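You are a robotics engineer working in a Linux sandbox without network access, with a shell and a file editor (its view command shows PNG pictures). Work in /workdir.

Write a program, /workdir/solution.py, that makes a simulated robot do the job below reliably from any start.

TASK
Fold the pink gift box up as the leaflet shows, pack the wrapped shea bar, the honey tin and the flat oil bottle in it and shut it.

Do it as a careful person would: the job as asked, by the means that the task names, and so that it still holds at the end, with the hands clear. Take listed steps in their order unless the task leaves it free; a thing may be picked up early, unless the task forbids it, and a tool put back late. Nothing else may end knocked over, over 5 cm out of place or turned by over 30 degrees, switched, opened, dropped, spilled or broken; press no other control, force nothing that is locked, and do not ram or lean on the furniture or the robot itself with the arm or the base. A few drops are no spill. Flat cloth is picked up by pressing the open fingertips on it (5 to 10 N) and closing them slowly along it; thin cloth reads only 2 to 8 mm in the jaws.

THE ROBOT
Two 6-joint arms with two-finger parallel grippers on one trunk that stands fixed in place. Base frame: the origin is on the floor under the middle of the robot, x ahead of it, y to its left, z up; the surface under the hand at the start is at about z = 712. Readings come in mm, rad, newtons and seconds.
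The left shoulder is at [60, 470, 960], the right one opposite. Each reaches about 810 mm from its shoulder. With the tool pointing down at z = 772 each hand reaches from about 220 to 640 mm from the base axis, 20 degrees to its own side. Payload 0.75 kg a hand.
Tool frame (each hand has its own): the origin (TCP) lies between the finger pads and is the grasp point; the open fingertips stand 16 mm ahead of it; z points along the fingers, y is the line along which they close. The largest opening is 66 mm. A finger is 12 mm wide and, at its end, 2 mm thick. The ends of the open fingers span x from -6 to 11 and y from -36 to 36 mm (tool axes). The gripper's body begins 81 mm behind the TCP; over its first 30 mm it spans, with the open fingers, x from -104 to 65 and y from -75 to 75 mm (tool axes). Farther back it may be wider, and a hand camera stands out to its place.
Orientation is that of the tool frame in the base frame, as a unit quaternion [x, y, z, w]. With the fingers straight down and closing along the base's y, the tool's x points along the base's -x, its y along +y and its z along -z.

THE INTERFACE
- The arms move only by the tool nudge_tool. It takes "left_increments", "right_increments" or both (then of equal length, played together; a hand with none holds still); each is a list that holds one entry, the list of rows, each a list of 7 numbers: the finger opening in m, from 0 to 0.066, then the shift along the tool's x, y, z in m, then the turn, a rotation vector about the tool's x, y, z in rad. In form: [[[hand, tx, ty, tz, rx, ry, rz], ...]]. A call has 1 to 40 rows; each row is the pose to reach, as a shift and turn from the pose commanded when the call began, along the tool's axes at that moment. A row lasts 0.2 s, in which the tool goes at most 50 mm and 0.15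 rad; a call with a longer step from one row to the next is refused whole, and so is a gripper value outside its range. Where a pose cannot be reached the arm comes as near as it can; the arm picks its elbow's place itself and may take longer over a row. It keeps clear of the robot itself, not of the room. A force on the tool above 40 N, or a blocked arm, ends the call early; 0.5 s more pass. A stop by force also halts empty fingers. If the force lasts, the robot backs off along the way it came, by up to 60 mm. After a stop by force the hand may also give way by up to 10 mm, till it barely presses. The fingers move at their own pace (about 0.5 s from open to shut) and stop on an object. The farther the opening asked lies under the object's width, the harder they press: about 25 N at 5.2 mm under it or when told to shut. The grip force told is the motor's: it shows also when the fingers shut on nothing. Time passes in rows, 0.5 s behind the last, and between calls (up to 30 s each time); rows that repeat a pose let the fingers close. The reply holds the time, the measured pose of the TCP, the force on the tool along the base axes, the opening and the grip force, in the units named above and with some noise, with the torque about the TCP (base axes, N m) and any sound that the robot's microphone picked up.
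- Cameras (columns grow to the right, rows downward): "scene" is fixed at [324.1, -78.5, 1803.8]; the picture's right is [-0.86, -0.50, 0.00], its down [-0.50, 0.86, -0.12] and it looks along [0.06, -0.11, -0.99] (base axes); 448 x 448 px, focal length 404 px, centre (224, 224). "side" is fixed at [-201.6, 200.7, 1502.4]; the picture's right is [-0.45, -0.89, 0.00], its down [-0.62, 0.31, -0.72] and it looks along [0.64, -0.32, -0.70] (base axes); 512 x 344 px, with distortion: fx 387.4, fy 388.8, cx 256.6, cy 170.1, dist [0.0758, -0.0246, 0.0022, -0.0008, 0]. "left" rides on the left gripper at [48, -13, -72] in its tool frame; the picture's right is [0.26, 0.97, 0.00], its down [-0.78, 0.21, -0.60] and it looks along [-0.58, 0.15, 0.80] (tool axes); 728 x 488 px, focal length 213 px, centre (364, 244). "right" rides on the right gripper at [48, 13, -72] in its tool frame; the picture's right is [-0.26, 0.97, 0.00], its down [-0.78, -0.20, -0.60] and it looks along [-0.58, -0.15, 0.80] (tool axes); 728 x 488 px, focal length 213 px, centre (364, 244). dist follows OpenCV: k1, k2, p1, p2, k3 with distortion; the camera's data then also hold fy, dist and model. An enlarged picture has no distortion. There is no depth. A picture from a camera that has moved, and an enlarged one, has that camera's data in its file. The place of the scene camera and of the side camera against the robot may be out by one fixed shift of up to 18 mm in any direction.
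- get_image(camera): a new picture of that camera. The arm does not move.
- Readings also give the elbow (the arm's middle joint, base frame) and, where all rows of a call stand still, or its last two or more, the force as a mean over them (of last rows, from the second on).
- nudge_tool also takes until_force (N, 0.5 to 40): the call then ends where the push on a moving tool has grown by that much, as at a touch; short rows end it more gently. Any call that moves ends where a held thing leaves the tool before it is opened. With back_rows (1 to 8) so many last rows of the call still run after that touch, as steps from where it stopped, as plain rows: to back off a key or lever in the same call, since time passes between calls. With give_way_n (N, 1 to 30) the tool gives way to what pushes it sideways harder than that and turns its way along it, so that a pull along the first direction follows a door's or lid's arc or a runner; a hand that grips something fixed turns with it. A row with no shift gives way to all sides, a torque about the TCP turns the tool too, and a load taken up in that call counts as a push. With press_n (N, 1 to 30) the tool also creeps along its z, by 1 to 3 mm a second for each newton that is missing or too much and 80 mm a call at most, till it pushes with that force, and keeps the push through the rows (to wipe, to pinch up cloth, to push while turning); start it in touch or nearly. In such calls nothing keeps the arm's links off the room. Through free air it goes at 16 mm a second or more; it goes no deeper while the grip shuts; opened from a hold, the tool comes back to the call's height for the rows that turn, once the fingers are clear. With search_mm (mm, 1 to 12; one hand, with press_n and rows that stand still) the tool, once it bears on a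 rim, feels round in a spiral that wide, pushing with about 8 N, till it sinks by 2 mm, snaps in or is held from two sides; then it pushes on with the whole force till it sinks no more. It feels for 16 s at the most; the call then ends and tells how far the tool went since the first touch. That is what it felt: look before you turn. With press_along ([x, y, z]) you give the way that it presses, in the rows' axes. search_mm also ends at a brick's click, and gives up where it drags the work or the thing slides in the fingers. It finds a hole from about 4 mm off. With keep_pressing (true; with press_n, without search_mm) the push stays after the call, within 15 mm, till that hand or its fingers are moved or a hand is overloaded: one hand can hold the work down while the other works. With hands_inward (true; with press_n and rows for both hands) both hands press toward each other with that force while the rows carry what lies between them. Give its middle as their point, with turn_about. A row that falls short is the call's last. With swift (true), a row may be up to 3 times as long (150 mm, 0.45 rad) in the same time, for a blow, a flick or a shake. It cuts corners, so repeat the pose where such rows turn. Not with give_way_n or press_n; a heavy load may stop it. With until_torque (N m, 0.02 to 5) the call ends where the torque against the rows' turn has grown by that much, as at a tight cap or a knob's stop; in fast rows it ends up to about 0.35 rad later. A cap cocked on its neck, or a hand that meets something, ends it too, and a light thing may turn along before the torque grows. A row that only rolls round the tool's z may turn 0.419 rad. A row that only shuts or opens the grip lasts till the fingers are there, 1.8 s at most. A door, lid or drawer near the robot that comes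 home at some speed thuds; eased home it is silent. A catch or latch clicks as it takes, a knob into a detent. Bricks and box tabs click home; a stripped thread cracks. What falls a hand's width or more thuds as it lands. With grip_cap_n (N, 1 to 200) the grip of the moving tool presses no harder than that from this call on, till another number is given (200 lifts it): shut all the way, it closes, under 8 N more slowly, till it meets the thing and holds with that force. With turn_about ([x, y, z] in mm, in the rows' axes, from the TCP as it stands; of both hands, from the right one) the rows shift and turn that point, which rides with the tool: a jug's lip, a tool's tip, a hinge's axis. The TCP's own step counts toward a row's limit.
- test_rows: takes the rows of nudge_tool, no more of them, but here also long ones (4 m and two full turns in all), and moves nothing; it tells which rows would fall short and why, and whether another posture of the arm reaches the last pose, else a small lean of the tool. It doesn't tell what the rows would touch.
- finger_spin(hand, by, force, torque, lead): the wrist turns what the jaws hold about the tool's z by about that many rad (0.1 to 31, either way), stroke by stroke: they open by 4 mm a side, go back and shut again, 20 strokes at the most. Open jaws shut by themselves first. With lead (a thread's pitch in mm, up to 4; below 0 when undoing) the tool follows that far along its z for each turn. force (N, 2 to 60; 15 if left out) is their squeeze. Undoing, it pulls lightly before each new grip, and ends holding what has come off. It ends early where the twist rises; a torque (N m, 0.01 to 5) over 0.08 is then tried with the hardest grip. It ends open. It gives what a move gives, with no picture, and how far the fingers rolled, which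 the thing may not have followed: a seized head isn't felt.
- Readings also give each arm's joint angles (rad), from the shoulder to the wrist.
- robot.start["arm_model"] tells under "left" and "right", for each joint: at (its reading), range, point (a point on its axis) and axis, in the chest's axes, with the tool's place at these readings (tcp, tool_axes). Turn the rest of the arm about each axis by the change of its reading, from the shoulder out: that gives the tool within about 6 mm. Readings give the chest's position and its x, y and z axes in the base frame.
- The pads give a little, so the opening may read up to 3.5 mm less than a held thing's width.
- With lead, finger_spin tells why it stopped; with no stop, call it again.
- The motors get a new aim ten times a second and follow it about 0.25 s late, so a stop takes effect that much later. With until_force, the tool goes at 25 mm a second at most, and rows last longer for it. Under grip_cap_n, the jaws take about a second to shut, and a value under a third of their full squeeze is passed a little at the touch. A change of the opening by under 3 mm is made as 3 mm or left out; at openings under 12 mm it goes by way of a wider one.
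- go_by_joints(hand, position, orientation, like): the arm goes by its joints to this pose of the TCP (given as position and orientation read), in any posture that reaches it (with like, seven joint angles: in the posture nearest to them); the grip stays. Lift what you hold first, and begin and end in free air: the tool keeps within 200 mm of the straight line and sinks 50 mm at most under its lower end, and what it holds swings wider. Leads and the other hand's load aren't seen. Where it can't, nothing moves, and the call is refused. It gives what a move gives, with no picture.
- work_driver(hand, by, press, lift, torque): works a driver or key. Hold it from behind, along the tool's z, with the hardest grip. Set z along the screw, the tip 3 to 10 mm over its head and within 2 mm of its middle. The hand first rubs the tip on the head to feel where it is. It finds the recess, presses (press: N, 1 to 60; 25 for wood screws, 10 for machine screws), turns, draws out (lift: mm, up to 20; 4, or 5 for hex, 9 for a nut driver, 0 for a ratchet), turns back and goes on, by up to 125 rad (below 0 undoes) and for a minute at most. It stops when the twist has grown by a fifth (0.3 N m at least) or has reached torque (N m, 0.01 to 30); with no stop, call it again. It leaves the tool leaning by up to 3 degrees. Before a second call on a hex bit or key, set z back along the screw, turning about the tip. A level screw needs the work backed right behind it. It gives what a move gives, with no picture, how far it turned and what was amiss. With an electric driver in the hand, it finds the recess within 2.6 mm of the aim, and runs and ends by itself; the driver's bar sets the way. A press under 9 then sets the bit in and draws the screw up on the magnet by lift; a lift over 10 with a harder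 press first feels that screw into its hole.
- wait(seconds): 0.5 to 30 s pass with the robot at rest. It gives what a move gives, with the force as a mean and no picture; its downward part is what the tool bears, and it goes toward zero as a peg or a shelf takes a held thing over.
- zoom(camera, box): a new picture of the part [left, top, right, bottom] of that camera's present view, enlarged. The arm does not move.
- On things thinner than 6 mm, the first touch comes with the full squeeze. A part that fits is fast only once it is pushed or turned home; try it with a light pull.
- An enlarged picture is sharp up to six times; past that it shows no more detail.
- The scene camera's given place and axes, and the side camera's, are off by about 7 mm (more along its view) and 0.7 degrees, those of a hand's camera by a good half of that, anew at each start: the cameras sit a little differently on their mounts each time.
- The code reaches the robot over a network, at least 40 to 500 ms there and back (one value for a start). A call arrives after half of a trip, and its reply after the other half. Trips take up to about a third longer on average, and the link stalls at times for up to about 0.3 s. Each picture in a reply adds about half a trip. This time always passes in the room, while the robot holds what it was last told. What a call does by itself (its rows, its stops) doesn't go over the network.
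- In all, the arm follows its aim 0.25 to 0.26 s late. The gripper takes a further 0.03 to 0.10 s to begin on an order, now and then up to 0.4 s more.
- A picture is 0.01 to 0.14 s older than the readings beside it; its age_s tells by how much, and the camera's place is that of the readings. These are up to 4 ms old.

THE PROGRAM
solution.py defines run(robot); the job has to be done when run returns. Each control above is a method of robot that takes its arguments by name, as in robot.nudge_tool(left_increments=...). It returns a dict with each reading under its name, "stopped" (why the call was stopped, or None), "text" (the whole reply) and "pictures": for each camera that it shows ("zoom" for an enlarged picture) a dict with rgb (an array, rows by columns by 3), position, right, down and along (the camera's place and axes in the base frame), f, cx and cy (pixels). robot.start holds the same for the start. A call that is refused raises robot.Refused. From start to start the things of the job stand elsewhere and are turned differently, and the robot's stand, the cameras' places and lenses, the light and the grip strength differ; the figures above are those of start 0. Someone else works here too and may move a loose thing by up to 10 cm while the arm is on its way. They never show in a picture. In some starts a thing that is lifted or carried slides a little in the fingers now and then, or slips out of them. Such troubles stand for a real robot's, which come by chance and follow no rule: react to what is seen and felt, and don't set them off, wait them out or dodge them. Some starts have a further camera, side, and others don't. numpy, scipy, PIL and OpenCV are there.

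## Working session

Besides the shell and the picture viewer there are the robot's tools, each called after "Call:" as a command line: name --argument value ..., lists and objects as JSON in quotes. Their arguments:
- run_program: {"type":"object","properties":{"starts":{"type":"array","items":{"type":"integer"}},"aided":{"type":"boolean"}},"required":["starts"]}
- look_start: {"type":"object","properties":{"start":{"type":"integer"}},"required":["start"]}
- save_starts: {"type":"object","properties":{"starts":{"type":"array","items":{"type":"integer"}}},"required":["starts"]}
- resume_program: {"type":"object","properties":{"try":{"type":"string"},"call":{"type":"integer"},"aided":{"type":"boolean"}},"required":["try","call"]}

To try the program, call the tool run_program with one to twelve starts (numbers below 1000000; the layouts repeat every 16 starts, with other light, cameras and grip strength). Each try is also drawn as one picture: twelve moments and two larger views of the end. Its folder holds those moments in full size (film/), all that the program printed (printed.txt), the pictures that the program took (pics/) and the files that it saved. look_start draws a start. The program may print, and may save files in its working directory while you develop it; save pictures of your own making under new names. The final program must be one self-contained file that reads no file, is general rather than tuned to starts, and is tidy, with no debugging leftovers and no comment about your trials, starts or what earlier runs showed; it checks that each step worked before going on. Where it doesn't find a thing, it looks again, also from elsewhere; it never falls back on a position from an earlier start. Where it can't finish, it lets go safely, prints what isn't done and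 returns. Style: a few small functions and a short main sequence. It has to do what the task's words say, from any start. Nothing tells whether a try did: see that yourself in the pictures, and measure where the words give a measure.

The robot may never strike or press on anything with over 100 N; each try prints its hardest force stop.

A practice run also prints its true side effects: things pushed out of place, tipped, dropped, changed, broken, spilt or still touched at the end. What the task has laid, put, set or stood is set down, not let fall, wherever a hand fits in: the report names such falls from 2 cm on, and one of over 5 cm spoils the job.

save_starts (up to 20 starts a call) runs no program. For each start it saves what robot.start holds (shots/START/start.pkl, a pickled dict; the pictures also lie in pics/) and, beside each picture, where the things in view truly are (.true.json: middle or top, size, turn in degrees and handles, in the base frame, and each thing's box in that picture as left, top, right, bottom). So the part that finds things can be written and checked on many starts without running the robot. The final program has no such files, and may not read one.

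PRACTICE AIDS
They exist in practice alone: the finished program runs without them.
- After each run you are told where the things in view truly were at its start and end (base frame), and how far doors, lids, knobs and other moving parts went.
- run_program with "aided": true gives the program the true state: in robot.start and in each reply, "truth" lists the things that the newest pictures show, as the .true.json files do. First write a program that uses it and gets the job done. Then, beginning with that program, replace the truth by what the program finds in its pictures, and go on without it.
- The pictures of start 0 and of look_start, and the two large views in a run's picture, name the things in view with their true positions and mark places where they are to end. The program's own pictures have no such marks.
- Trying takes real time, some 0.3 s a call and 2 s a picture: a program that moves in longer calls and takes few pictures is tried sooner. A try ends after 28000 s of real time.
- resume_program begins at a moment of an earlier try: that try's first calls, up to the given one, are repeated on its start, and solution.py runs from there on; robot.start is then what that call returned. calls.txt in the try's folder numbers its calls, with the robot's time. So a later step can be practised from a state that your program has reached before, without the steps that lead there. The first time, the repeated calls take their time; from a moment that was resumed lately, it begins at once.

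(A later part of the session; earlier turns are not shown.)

View /tmp/m.png

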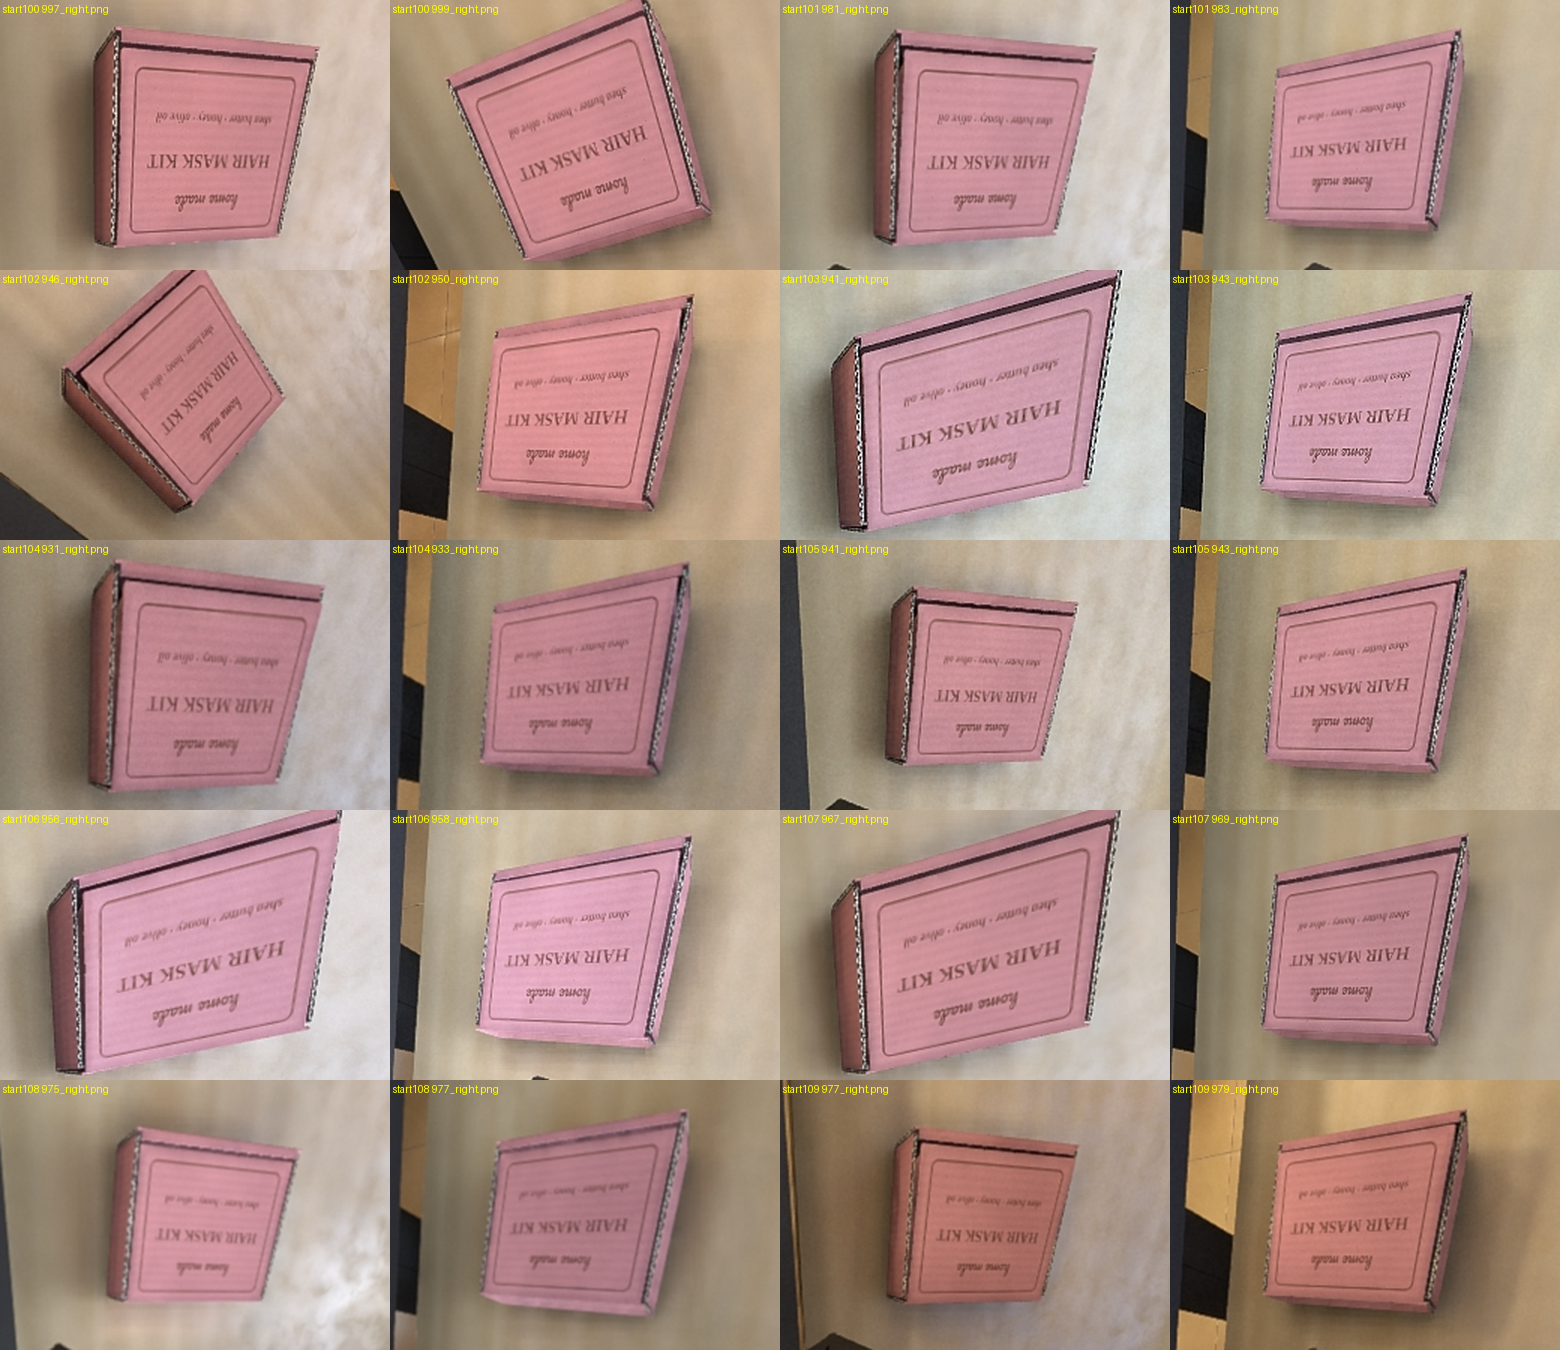

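```bash
cd /workdir && ls dev pics | head -100; ls /tmp/*.png | head -40; grep -ril leaflet dev | head
```

```text
dev:
b.sh
b2.sh
cal1.py
cal2.py
cal3.py
cmp.py
conv.py
core.py
ed.py
ends.py
fake.py
folds.py
fr.py
h2.py
harness.py
kin.py
l.sh
lay.py
lib0.py
mont.py
more1.py
more2.py
more3.py
off.py
off2.py
overs.py
pnp.py
relook.py
solution_085.py
solution_088.py
takes.py
tools.py
trunk.py
v.sh
x.sh

pics:
/tmp/all.png
/tmp/leaf.png
/tmp/m.png
/tmp/o_133_0.png
/tmp/o_133_1.png
/tmp/o_686_0.png
/tmp/o_838_0.png
/tmp/o_838_1.png
/tmp/o_943_0.png
/tmp/o_943_1.png
/tmp/o_981_0.png
/tmp/o_981_1.png
```

Call:
run_program --starts '[110,111,112,113,114,115]'

```text
start 110: the program ran to its end; ended at 2156 s after 842 calls; force stops 0; side effects: none; picture: runs/089_start110/film.png
truly, at the start (base frame, mm): pink gift box middle [375.0, -56.0, 713.0], turned 153.0 degrees; wrapped shea bar middle [595.0, 45.0, 722.0], turned 18.0 degrees; pink gift box inside top [374.0, -57.0, 715.0], turned 153.0 degrees; honey tin middle [291.0, 159.0, 722.0], turned -103.0 degrees; flat oil bottle middle [553.0, 188.0, 721.0], turned 66.0 degrees; pink gift box back wall middle [331.0, -141.0, 713.0], turned to -0.0 degrees (shut 90.0, open 0.0); pink gift box right side middle [277.0, -5.0, 713.0], turned to 0.0 degrees (shut 90.0, open 0.0); pink gift box right back ear middle [233.0, -90.0, 713.0], turned to 0.0 degrees (shut 90.0, open 0.0); pink gift box front wall middle [419.0, 29.0, 713.0], turned to -0.0 degrees (shut 90.0, open 0.0); pink gift box left side middle [473.0, -106.0, 713.0], turned to 0.0 degrees (shut 90.0, open 0.0); pink gift box wall top middle [431.0, 54.0, 713.0], turned to -0.0 degrees (shut 90.0, open 0.0); pink gift box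 left back ear middle [430.0, -191.0, 713.0], turned to 0.0 degrees (shut 90.0, open 0.0); pink gift box right front ear middle [321.0, 81.0, 713.0], turned to -0.0 degrees (shut 90.0, open 0.0); blue dish middle [346.0, 270.0, 719.0], turned 0.0 degrees; pink gift box lid middle [290.0, -222.0, 713.0], turned to -0.0 degrees (shut 90.0, open 0.0); pink gift box inner wall middle [444.0, 78.0, 713.0], turned to 0.0 degrees (shut 90.0, open 0.0)
truly, at the end (base frame, mm): pink gift box middle [384.0, -11.0, 713.0], turned 178.0 degrees; wrapped shea bar middle [341.0, -34.0, 725.0], turned -92.0 degrees; pink gift box inside top [383.0, -12.0, 715.0], turned 178.0 degrees; honey tin middle [381.0, 14.0, 725.0], turned -44.0 degrees; flat oil bottle middle [424.0, -34.0, 724.0], turned -2.0 degrees; beeswax candle middle [246.0, 385.0, 732.0], turned 0.0 degrees; red candle cup middle [246.0, 465.0, 727.0], turned 0.0 degrees; white bowl middle [406.0, 400.0, 744.0], turned 0.0 degrees; blue dish middle [346.0, 270.0, 719.0], turned 0.0 degrees; copper spoon middle [246.0, 608.0, 720.0], turned 90.0 degrees; warmer base middle [396.0, 590.0, 722.0], turned -90.0 degrees; leaflet middle [520.0, -620.0, 845.0], turned -167.0 degrees; pink gift box right back ear middle [321.0, -77.0, 738.0], turned to 89.4 degrees (shut 90.0, open 0.0); pink gift box back wall middle [381.0, -83.0, 738.0], turned to 87.2 degrees (shut 90.0, open 0.0); pink gift box right front ear middle [328.0, 60.0, 738.0], turned to 89.6 degrees (shut 90.0, open 0.0); pink gift box wall top middle [386.0, 58.0, 762.0], turned to 79.0 degrees (shut 90.0, open 0.0)
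truly, parts that move: pink gift box back wall turns from 90 (shut) to 0 (open) degrees: -0 at the start, -0.7 to 90.5 on the way, 87.2 at the end; pink gift box right side turns from 90 (shut) to 0 (open) degrees: 0 at the start, 0 to 144.4 on the way, 89.1 at the end; pink gift box right back ear turns from 90 (shut) to 0 (open) degrees: 0 at the start, -22.7 to 134.2 on the way, 89.4 at the end; pink gift box front wall turns from 90 (shut) to 0 (open) degrees: -0 at the start, -0.7 to 90.6 on the way, 89.5 at the end; pink gift box left side turns from 90 (shut) to 0 (open) degrees: 0 at the start, 0 to 144.2 on the way, 89.1 at the end; pink gift box wall top turns from 90 (shut) to 0 (open) degrees: -0 at the start, -0.3 to 89.4 on the way, 79 at the end; pink gift box left back ear turns from 90 (shut) to 0 (open) degrees: 0 at the start, -18.1 to 135.3 on the way, 89.4 at the end; pink gift box right front ear turns from 90 (shut) to 0 (open) degrees: -0 at the start, -22.7 to 134.4 on the way, 89.6 at the end
Trouble making room for the blank: the honey tin has slipped from the fingers
The box is folded, packed and shut.

start 111: the program ran to its end; ended at 1975 s after 836 calls; force stops 0; side effects: none; picture: runs/089_start111/film.png
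truly, at the start (base frame, mm): pink gift box middle [432.0, -93.0, 713.0], turned 178.0 degrees; wrapped shea bar middle [586.0, 116.0, 722.0], turned -154.0 degrees; pink gift box inside top [432.0, -94.0, 715.0], turned 178.0 degrees; honey tin middle [274.0, 125.0, 722.0], turned -2.0 degrees; flat oil bottle middle [470.0, 131.0, 721.0], turned 162.0 degrees; pink gift box right side middle [321.0, -88.0, 713.0], turned to 0.0 degrees (shut 90.0, open 0.0); pink gift box back wall middle [428.0, -188.0, 713.0], turned to -0.0 degrees (shut 90.0, open 0.0); pink gift box front wall middle [436.0, 3.0, 713.0], turned to -0.0 degrees (shut 90.0, open 0.0); pink gift box right back ear middle [317.0, -183.0, 713.0], turned to 0.0 degrees (shut 90.0, open 0.0); pink gift box right front ear middle [325.0, 9.0, 713.0], turned to -0.0 degrees (shut 90.0, open 0.0); pink gift box wall top middle [437.0, 30.0, 713.0], turned to -0.0 degrees (shut 90.0, open 0.0); pink gift box left side middle [542.0, -97.0, 713.0], turned to 0.0 degrees (shut 90.0, open 0.0); pink gift box left back ear middle [538.0, -192.0, 713.0], turned to 0.0 degrees (shut 90.0, open 0.0); pink gift box inner wall middle [438.0, 57.0, 713.0], turned to 0.0 degrees (shut 90.0, open 0.0); pink gift box lid middle [424.0, -279.0, 713.0], turned to -0.0 degrees (shut 90.0, open 0.0); pink gift box left front ear middle [546.0, 0.0, 713.0], turned to -0.0 degrees (shut 90.0, open 0.0)
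truly, at the end (base frame, mm): pink gift box middle [383.0, -19.0, 713.0], turned 179.0 degrees; wrapped shea bar middle [341.0, -47.0, 725.0], turned 90.0 degrees; pink gift box inside top [383.0, -21.0, 715.0], turned 179.0 degrees; honey tin middle [377.0, 9.0, 725.0], turned 90.0 degrees; flat oil bottle middle [422.0, -46.0, 724.0], turned 179.0 degrees; beeswax candle middle [296.0, 385.0, 732.0], turned 0.0 degrees; red candle cup middle [296.0, 465.0, 727.0], turned 0.0 degrees; white bowl middle [456.0, 400.0, 744.0], turned 0.0 degrees; blue dish middle [396.0, 270.0, 719.0], turned 0.0 degrees; copper spoon middle [296.0, 608.0, 720.0], turned 90.0 degrees; warmer base middle [446.0, 590.0, 722.0], turned -90.0 degrees; leaflet middle [553.0, -608.0, 845.0], turned -171.0 degrees; pink gift box right back ear middle [321.0, -86.0, 738.0], turned to 89.4 degrees (shut 90.0, open 0.0); pink gift box back wall middle [381.0, -92.0, 738.0], turned to 87.2 degrees (shut 90.0, open 0.0); pink gift box wall top middle [384.0, 50.0, 762.0], turned to 85.8 degrees (shut 90.0, open 0.0); pink gift box right front ear middle [327.0, 51.0, 738.0], turned to 89.6 degrees (shut 90.0, open 0.0)
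truly, parts that move: pink gift box right side turns from 90 (shut) to 0 (open) degrees: 0 at the start, 0 to 145.1 on the way, 89.3 at the end; pink gift box back wall turns from 90 (shut) to 0 (open) degrees: -0 at the start, -0.8 to 90.5 on the way, 87.2 at the end; pink gift box front wall turns from 90 (shut) to 0 (open) degrees: -0 at the start, -0.2 to 90.6 on the way, 89.4 at the end; pink gift box right back ear turns from 90 (shut) to 0 (open) degrees: 0 at the start, -24.4 to 134.4 on the way, 89.4 at the end; pink gift box right front ear turns from 90 (shut) to 0 (open) degrees: -0 at the start, -24.5 to 134.8 on the way, 89.6 at the end; pink gift box wall top turns from 90 (shut) to 0 (open) degrees: -0 at the start, -0.3 to 88.8 on the way, 85.8 at the end; pink gift box left side turns from 90 (shut) to 0 (open) degrees: 0 at the start, 0 to 143 on the way, 89.2 at the end; pink gift box left back ear turns from 90 (shut) to 0 (open) degrees: 0 at the start, -18.8 to 135.2 on the way, 89.4 at the end
The box is folded, packed and shut.

start 112: the program ran to its end; ended at 2220 s after 918 calls; force stops 0; side effects: none; picture: runs/089_start112/film.png
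truly, at the start (base frame, mm): pink gift box middle [268.0, -178.0, 713.0], turned -177.0 degrees; wrapped shea bar middle [585.0, -80.0, 722.0], turned 46.0 degrees; pink gift box inside top [268.0, -179.0, 715.0], turned -177.0 degrees; honey tin middle [344.0, 89.0, 722.0], turned 95.0 degrees; flat oil bottle middle [454.0, 18.0, 721.0], turned 121.0 degrees; pink gift box left lid wing middle [377.0, -362.0, 713.0], turned to 0.0 degrees (shut 90.0, open 0.0); pink gift box left back ear middle [383.0, -268.0, 713.0], turned to 0.0 degrees (shut 90.0, open 0.0); pink gift box inner wall middle [261.0, -28.0, 713.0], turned to 0.0 degrees (shut 90.0, open 0.0); pink gift box left front ear middle [374.0, -75.0, 713.0], turned to -0.0 degrees (shut 90.0, open 0.0); blue dish middle [346.0, 220.0, 719.0], turned 0.0 degrees; pink gift box wall top middle [262.0, -55.0, 713.0], turned to -0.0 degrees (shut 90.0, open 0.0); pink gift box lid middle [277.0, -364.0, 713.0], turned to -0.0 degrees (shut 90.0, open 0.0); pink gift box front wall middle [264.0, -82.0, 713.0], turned to -0.0 degrees (shut 90.0, open 0.0); pink gift box back wall middle [273.0, -273.0, 713.0], turned to -0.0 degrees (shut 90.0, open 0.0); pink gift box left side middle [379.0, -172.0, 713.0], turned to 0.0 degrees (shut 90.0, open 0.0); pink gift box lid flap middle [281.0, -450.0, 713.0], turned to 0.0 degrees (shut 90.0, open 0.0)
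truly, at the end (base frame, mm): pink gift box middle [374.0, -16.0, 713.0], turned 175.0 degrees; wrapped shea bar middle [332.0, -45.0, 725.0], turned 85.0 degrees; pink gift box inside top [374.0, -17.0, 715.0], turned 175.0 degrees; honey tin middle [371.0, 11.0, 725.0], turned 154.0 degrees; flat oil bottle middle [412.0, -44.0, 724.0], turned 177.0 degrees; beeswax candle middle [246.0, 335.0, 732.0], turned 0.0 degrees; red candle cup middle [246.0, 415.0, 727.0], turned 0.0 degrees; white bowl middle [406.0, 350.0, 744.0], turned 0.0 degrees; warmer base middle [396.0, 540.0, 722.0], turned -90.0 degrees; blue dish middle [346.0, 220.0, 719.0], turned 0.0 degrees; leaflet middle [441.0, -645.0, 845.0], turned -164.0 degrees; pink gift box right back ear middle [309.0, -79.0, 738.0], turned to 89.6 degrees (shut 90.0, open 0.0); pink gift box back wall middle [368.0, -87.0, 738.0], turned to 89.7 degrees (shut 90.0, open 0.0); pink gift box right front ear middle [322.0, 57.0, 738.0], turned to 89.6 degrees (shut 90.0, open 0.0); pink gift box wall top middle [380.0, 53.0, 762.0], turned to 87.3 degrees (shut 90.0, open 0.0)
truly, parts that move: pink gift box left lid wing turns from 90 (shut) to 0 (open) degrees: 0 at the start, 0 to 163.7 on the way, 89.1 at the end; pink gift box left back ear turns from 90 (shut) to 0 (open) degrees: 0 at the start, -16 to 135 on the way, 89.6 at the end; pink gift box inner wall turns from 90 (shut) to 0 (open) degrees: 0 at the start, 0 to 129.2 on the way, 91.8 at the end; pink gift box left front ear turns from 90 (shut) to 0 (open) degrees: -0 at the start, -16 to 151.9 on the way, 89.6 at the end; pink gift box wall top turns from 90 (shut) to 0 (open) degrees: -0 at the start, -0.3 to 90.3 on the way, 87.3 at the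 end; pink gift box lid turns from 90 (shut) to 0 (open) degrees: -0 at the start, -0.4 to 91.1 on the way, 91.1 at the end; pink gift box front wall turns from 90 (shut) to 0 (open) degrees: -0 at the start, -0.2 to 90.6 on the way, 89.4 at the end; pink gift box back wall turns from 90 (shut) to 0 (open) degrees: -0 at the start, -3.3 to 90.5 on the way, 89.7 at the end
The box is folded, packed and shut.

start 113: the program ran to its end; ended at 2119 s after 869 calls; force stops 0; side effects: none; picture: runs/089_start113/film.png
truly, at the start (base frame, mm): pink gift box middle [341.0, -232.0, 713.0], turned -114.0 degrees; wrapped shea bar middle [492.0, -30.0, 722.0], turned 173.0 degrees; pink gift box inside top [342.0, -233.0, 715.0], turned -114.0 degrees; honey tin middle [327.0, 35.0, 722.0], turned -100.0 degrees; flat oil bottle middle [465.0, 92.0, 721.0], turned 133.0 degrees; pink gift box lid middle [511.0, -308.0, 713.0], turned to 0.0 degrees (shut 90.0, open 0.0); pink gift box right lid wing middle [473.0, -401.0, 713.0], turned to 0.0 degrees (shut 90.0, open 0.0); pink gift box back wall middle [428.0, -271.0, 713.0], turned to -0.0 degrees (shut 90.0, open 0.0); pink gift box lid flap middle [589.0, -344.0, 713.0], turned to 0.0 degrees (shut 90.0, open 0.0); pink gift box right back ear middle [383.0, -372.0, 713.0], turned to 0.0 degrees (shut 90.0, open 0.0); pink gift box left lid wing middle [554.0, -218.0, 713.0], turned to 0.0 degrees (shut 90.0, open 0.0); blue dish middle [346.0, 220.0, 719.0], turned 0.0 degrees; pink gift box left back ear middle [473.0, -170.0, 713.0], turned to 0.0 degrees (shut 90.0, open 0.0); pink gift box right side middle [296.0, -333.0, 713.0], turned to 0.0 degrees (shut 90.0, open 0.0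); leaflet middle [486.0, -603.0, 845.0], turned -177.0 degrees; pink gift box left front ear middle [297.0, -92.0, 713.0], turned to -0.0 degrees (shut 90.0, open 0.0)
truly, at the end (base frame, mm): pink gift box middle [378.0, -11.0, 713.0], turned 178.0 degrees; wrapped shea bar middle [337.0, -33.0, 725.0], turned 87.0 degrees; pink gift box inside top [378.0, -13.0, 715.0], turned 178.0 degrees; honey tin middle [377.0, 19.0, 725.0], turned -5.0 degrees; flat oil bottle middle [418.0, -39.0, 724.0], turned -3.0 degrees; red candle cup middle [246.0, 415.0, 727.0], turned 0.0 degrees; beeswax candle middle [246.0, 335.0, 732.0], turned 0.0 degrees; white bowl middle [406.0, 350.0, 744.0], turned 0.0 degrees; copper spoon middle [246.0, 558.0, 720.0], turned 90.0 degrees; warmer base middle [396.0, 540.0, 722.0], turned -90.0 degrees; blue dish middle [346.0, 220.0, 719.0], turned 0.0 degrees; leaflet middle [486.0, -603.0, 845.0], turned -177.0 degrees; pink gift box right back ear middle [316.0, -77.0, 738.0], turned to 89.6 degrees (shut 90.0, open 0.0); pink gift box back wall middle [375.0, -84.0, 738.0], turned to 87.4 degrees (shut 90.0, open 0.0); pink gift box wall top middle [381.0, 57.0, 762.0], turned to 77.1 degrees (shut 90.0, open 0.0)
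truly, parts that move: pink gift box lid turns from 90 (shut) to 0 (open) degrees: 0 at the start, -0.6 to 92.9 on the way, 92.9 at the end; pink gift box right lid wing turns from 90 (shut) to 0 (open) degrees: 0 at the start, 0 to 165 on the way, 89.5 at the end; pink gift box back wall turns from 90 (shut) to 0 (open) degrees: -0 at the start, -0.6 to 90.5 on the way, 87.4 at the end; pink gift box lid flap turns from 90 (shut) to 0 (open) degrees: 0 at the start, 0 to 130.1 on the way, 86.8 at the end; pink gift box right back ear turns from 90 (shut) to 0 (open) degrees: 0 at the start, -24.5 to 134.5 on the way, 89.6 at the end; pink gift box left lid wing turns from 90 (shut) to 0 (open) degrees: 0 at the start, 0 to 162.5 on the way, 89.4 at the end; pink gift box left back ear turns from 90 (shut) to 0 (open) degrees: 0 at the start, -14.1 to 135.2 on the way, 89.6 at the end; pink gift box right side turns from 90 (shut) to 0 (open) degrees: 0 at the start, 0 to 145.1 on the way, 89.3 at the end
The box is folded, packed and shut.

start 114: the program ran to its end; ended at 2122 s after 886 calls; force stops 0; side effects: none; picture: runs/089_start114/film.png
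truly, at the start (base frame, mm): pink gift box middle [463.0, -35.0, 713.0], turned -170.0 degrees; wrapped shea bar middle [518.0, 186.0, 722.0], turned 138.0 degrees; pink gift box inside top [463.0, -36.0, 715.0], turned -170.0 degrees; honey tin middle [280.0, 159.0, 722.0], turned 118.0 degrees; flat oil bottle middle [364.0, 183.0, 721.0], turned -158.0 degrees; pink gift box right side middle [354.0, -53.0, 713.0], turned to 0.0 degrees (shut 90.0, open 0.0); pink gift box right back ear middle [370.0, -147.0, 713.0], turned to 0.0 degrees (shut 90.0, open 0.0); blue dish middle [396.0, 370.0, 719.0], turned 0.0 degrees; pink gift box right front ear middle [338.0, 43.0, 713.0], turned to -0.0 degrees (shut 90.0, open 0.0); pink gift box back wall middle [479.0, -129.0, 713.0], turned to -0.0 degrees (shut 90.0, open 0.0); pink gift box front wall middle [447.0, 60.0, 713.0], turned to -0.0 degrees (shut 90.0, open 0.0); white bowl middle [456.0, 500.0, 744.0], turned 0.0 degrees; pink gift box wall top middle [442.0, 87.0, 713.0], turned to -0.0 degrees (shut 90.0, open 0.0); pink gift box right lid wing middle [396.0, -238.0, 713.0], turned to 0.0 degrees (shut 90.0, open 0.0); pink gift box inner wall middle [438.0, 113.0, 713.0], turned to 0.0 degrees (shut 90.0, open 0.0); pink gift box lid middle [494.0, -218.0, 713.0], turned to 0.0 degrees (shut 90.0, open 0.0)
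truly, at the end (base frame, mm): pink gift box middle [380.0, -12.0, 713.0], turned 179.0 degrees; wrapped shea bar middle [339.0, -40.0, 725.0], turned -88.0 degrees; pink gift box inside top [380.0, -13.0, 715.0], turned 179.0 degrees; honey tin middle [376.0, 19.0, 725.0], turned 177.0 degrees; flat oil bottle middle [420.0, -37.0, 724.0], turned -1.0 degrees; beeswax candle middle [296.0, 485.0, 732.0], turned 0.0 degrees; blue dish middle [396.0, 370.0, 719.0], turned 0.0 degrees; red candle cup middle [296.0, 565.0, 727.0], turned 0.0 degrees; white bowl middle [456.0, 500.0, 744.0], turned 0.0 degrees; leaflet middle [616.0, -471.0, 845.0], turned -154.0 degrees; pink gift box right back ear middle [319.0, -79.0, 738.0], turned to 89.4 degrees (shut 90.0, open 0.0); pink gift box back wall middle [379.0, -84.0, 738.0], turned to 87.2 degrees (shut 90.0, open 0.0); pink gift box wall top middle [381.0, 57.0, 762.0], turned to 86.4 degrees (shut 90.0, open 0.0); pink gift box right front ear middle [323.0, 58.0, 738.0], turned to 89.6 degrees (shut 90.0, open 0.0)
truly, parts that move: pink gift box right side turns from 90 (shut) to 0 (open) degrees: 0 at the start, 0 to 145 on the way, 89.2 at the end; pink gift box right back ear turns from 90 (shut) to 0 (open) degrees: 0 at the start, -23.8 to 134.5 on the way, 89.4 at the end; pink gift box right front ear turns from 90 (shut) to 0 (open) degrees: -0 at the start, -23.8 to 134.7 on the way, 89.6 at the end; pink gift box back wall turns from 90 (shut) to 0 (open) degrees: -0 at the start, -1.8 to 90.5 on the way, 87.2 at the end; pink gift box front wall turns from 90 (shut) to 0 (open) degrees: -0 at the start, -0.2 to 90.5 on the way, 89.4 at the end; pink gift box wall top turns from 90 (shut) to 0 (open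) degrees: -0 at the start, -0.3 to 89.5 on the way, 86.4 at the end; pink gift box right lid wing turns from 90 (shut) to 0 (open) degrees: 0 at the start, 0 to 162.2 on the way, 89.8 at the end; pink gift box inner wall turns from 90 (shut) to 0 (open) degrees: 0 at the start, 0 to 125.2 on the way, 92.7 at the end
The box is folded, packed and shut.

start 115: the program ran to its end; ended at 2786 s after 1004 calls; force stops 0; side effects: none; picture: runs/089_start115/film.png
truly, at the start (base frame, mm): pink gift box middle [354.0, -92.0, 713.0], turned 180.0 degrees; wrapped shea bar middle [573.0, 36.0, 722.0], turned 21.0 degrees; pink gift box inside top [354.0, -93.0, 715.0], turned 180.0 degrees; honey tin middle [335.0, 146.0, 722.0], turned -177.0 degrees; flat oil bottle middle [488.0, 104.0, 721.0], turned 157.0 degrees; blue dish middle [346.0, 270.0, 719.0], turned 0.0 degrees; white bowl middle [406.0, 400.0, 744.0], turned 0.0 degrees; pink gift box back wall middle [354.0, -187.0, 713.0], turned to -0.0 degrees (shut 90.0, open 0.0); pink gift box right side middle [243.0, -91.0, 713.0], turned to 0.0 degrees (shut 90.0, open 0.0); pink gift box right back ear middle [243.0, -186.0, 713.0], turned to 0.0 degrees (shut 90.0, open 0.0); pink gift box inner wall middle [355.0, 59.0, 713.0], turned to 0.0 degrees (shut 90.0, open 0.0); beeswax candle middle [246.0, 385.0, 732.0], turned 0.0 degrees; pink gift box front wall middle [355.0, 4.0, 713.0], turned to -0.0 degrees (shut 90.0, open 0.0); pink gift box left side middle [465.0, -92.0, 713.0], turned to 0.0 degrees (shut 90.0, open 0.0); pink gift box left back ear middle [464.0, -187.0, 713.0], turned to 0.0 degrees (shut 90.0, open 0.0); pink gift box lid middle [353.0, -278.0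, 713.0], turned to -0.0 degrees (shut 90.0, open 0.0)
truly, at the end (base frame, mm): pink gift box middle [364.0, -48.0, 713.0], turned 176.0 degrees; wrapped shea bar middle [324.0, -63.0, 725.0], turned -94.0 degrees; pink gift box inside top [364.0, -50.0, 715.0], turned 176.0 degrees; honey tin middle [368.0, -18.0, 725.0], turned -129.0 degrees; flat oil bottle middle [414.0, -61.0, 724.0], turned 178.0 degrees; beeswax candle middle [246.0, 385.0, 732.0], turned 0.0 degrees; red candle cup middle [246.0, 465.0, 727.0], turned 0.0 degrees; white bowl middle [406.0, 400.0, 744.0], turned 0.0 degrees; pink gift box lid flap middle [360.0, -105.0, 889.0], turned to 53.9 degrees (shut 90.0, open 0.0); blue dish middle [346.0, 270.0, 719.0], turned 0.0 degrees; pink gift box lid middle [358.0, -136.0, 816.0], turned to 51.0 degrees (shut 90.0, open 0.0); pink gift box right lid wing middle [277.0, -112.0, 815.0], turned to 87.5 degrees (shut 90.0, open 0.0); copper spoon middle [246.0, 608.0, 720.0], turned 90.0 degrees; leaflet middle [483.0, -609.0, 845.0], turned -171.0 degrees; warmer base middle [396.0, 590.0, 722.0], turned -90.0 degrees; pink gift box left lid wing middle [442.0, -124.0, 815.0], turned to 87.5 degrees (shut 90.0, open 0.0)
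truly, parts that move: pink gift box back wall turns from 90 (shut) to 0 (open) degrees: -0 at the start, -0.7 to 90.6 on the way, 51 at the end; pink gift box right side turns from 90 (shut) to 0 (open) degrees: 0 at the start, -0.2 to 144.3 on the way, 89.6 at the end; pink gift box right back ear turns from 90 (shut) to 0 (open) degrees: 0 at the start, -22.5 to 134.5 on the way, 86.7 at the end; pink gift box inner wall turns from 90 (shut) to 0 (open) degrees: 0 at the start, 0 to 130.9 on the way, 100.5 at the end; pink gift box front wall turns from 90 (shut) to 0 (open) degrees: -0 at the start, -0.2 to 90.6 on the way, 89.5 at the end; pink gift box left side turns from 90 (shut) to 0 (open) degrees: 0 at the start, 0 to 141.8 on the way, 89.6 at the end; pink gift box left back ear turns from 90 (shut) to 0 (open) degrees: 0 at the start, -15.2 to 135.3 on the way, 88.5 at the end; pink gift box lid turns from 90 (shut) to 0 (open) degrees: -0 at the start, -0.2 to 85.6 on the way, 51 at the end
Trouble shutting the lid: the lid has sprung open
Trouble shutting the lid: the right hand was held back
Trouble shutting the lid: the right hand was held back
Trouble shutting the lid: the right hand was held back
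Trouble shutting the lid: the right hand was held back
Trouble shutting the lid: the right hand was held back
Not done: shutting the lid
```

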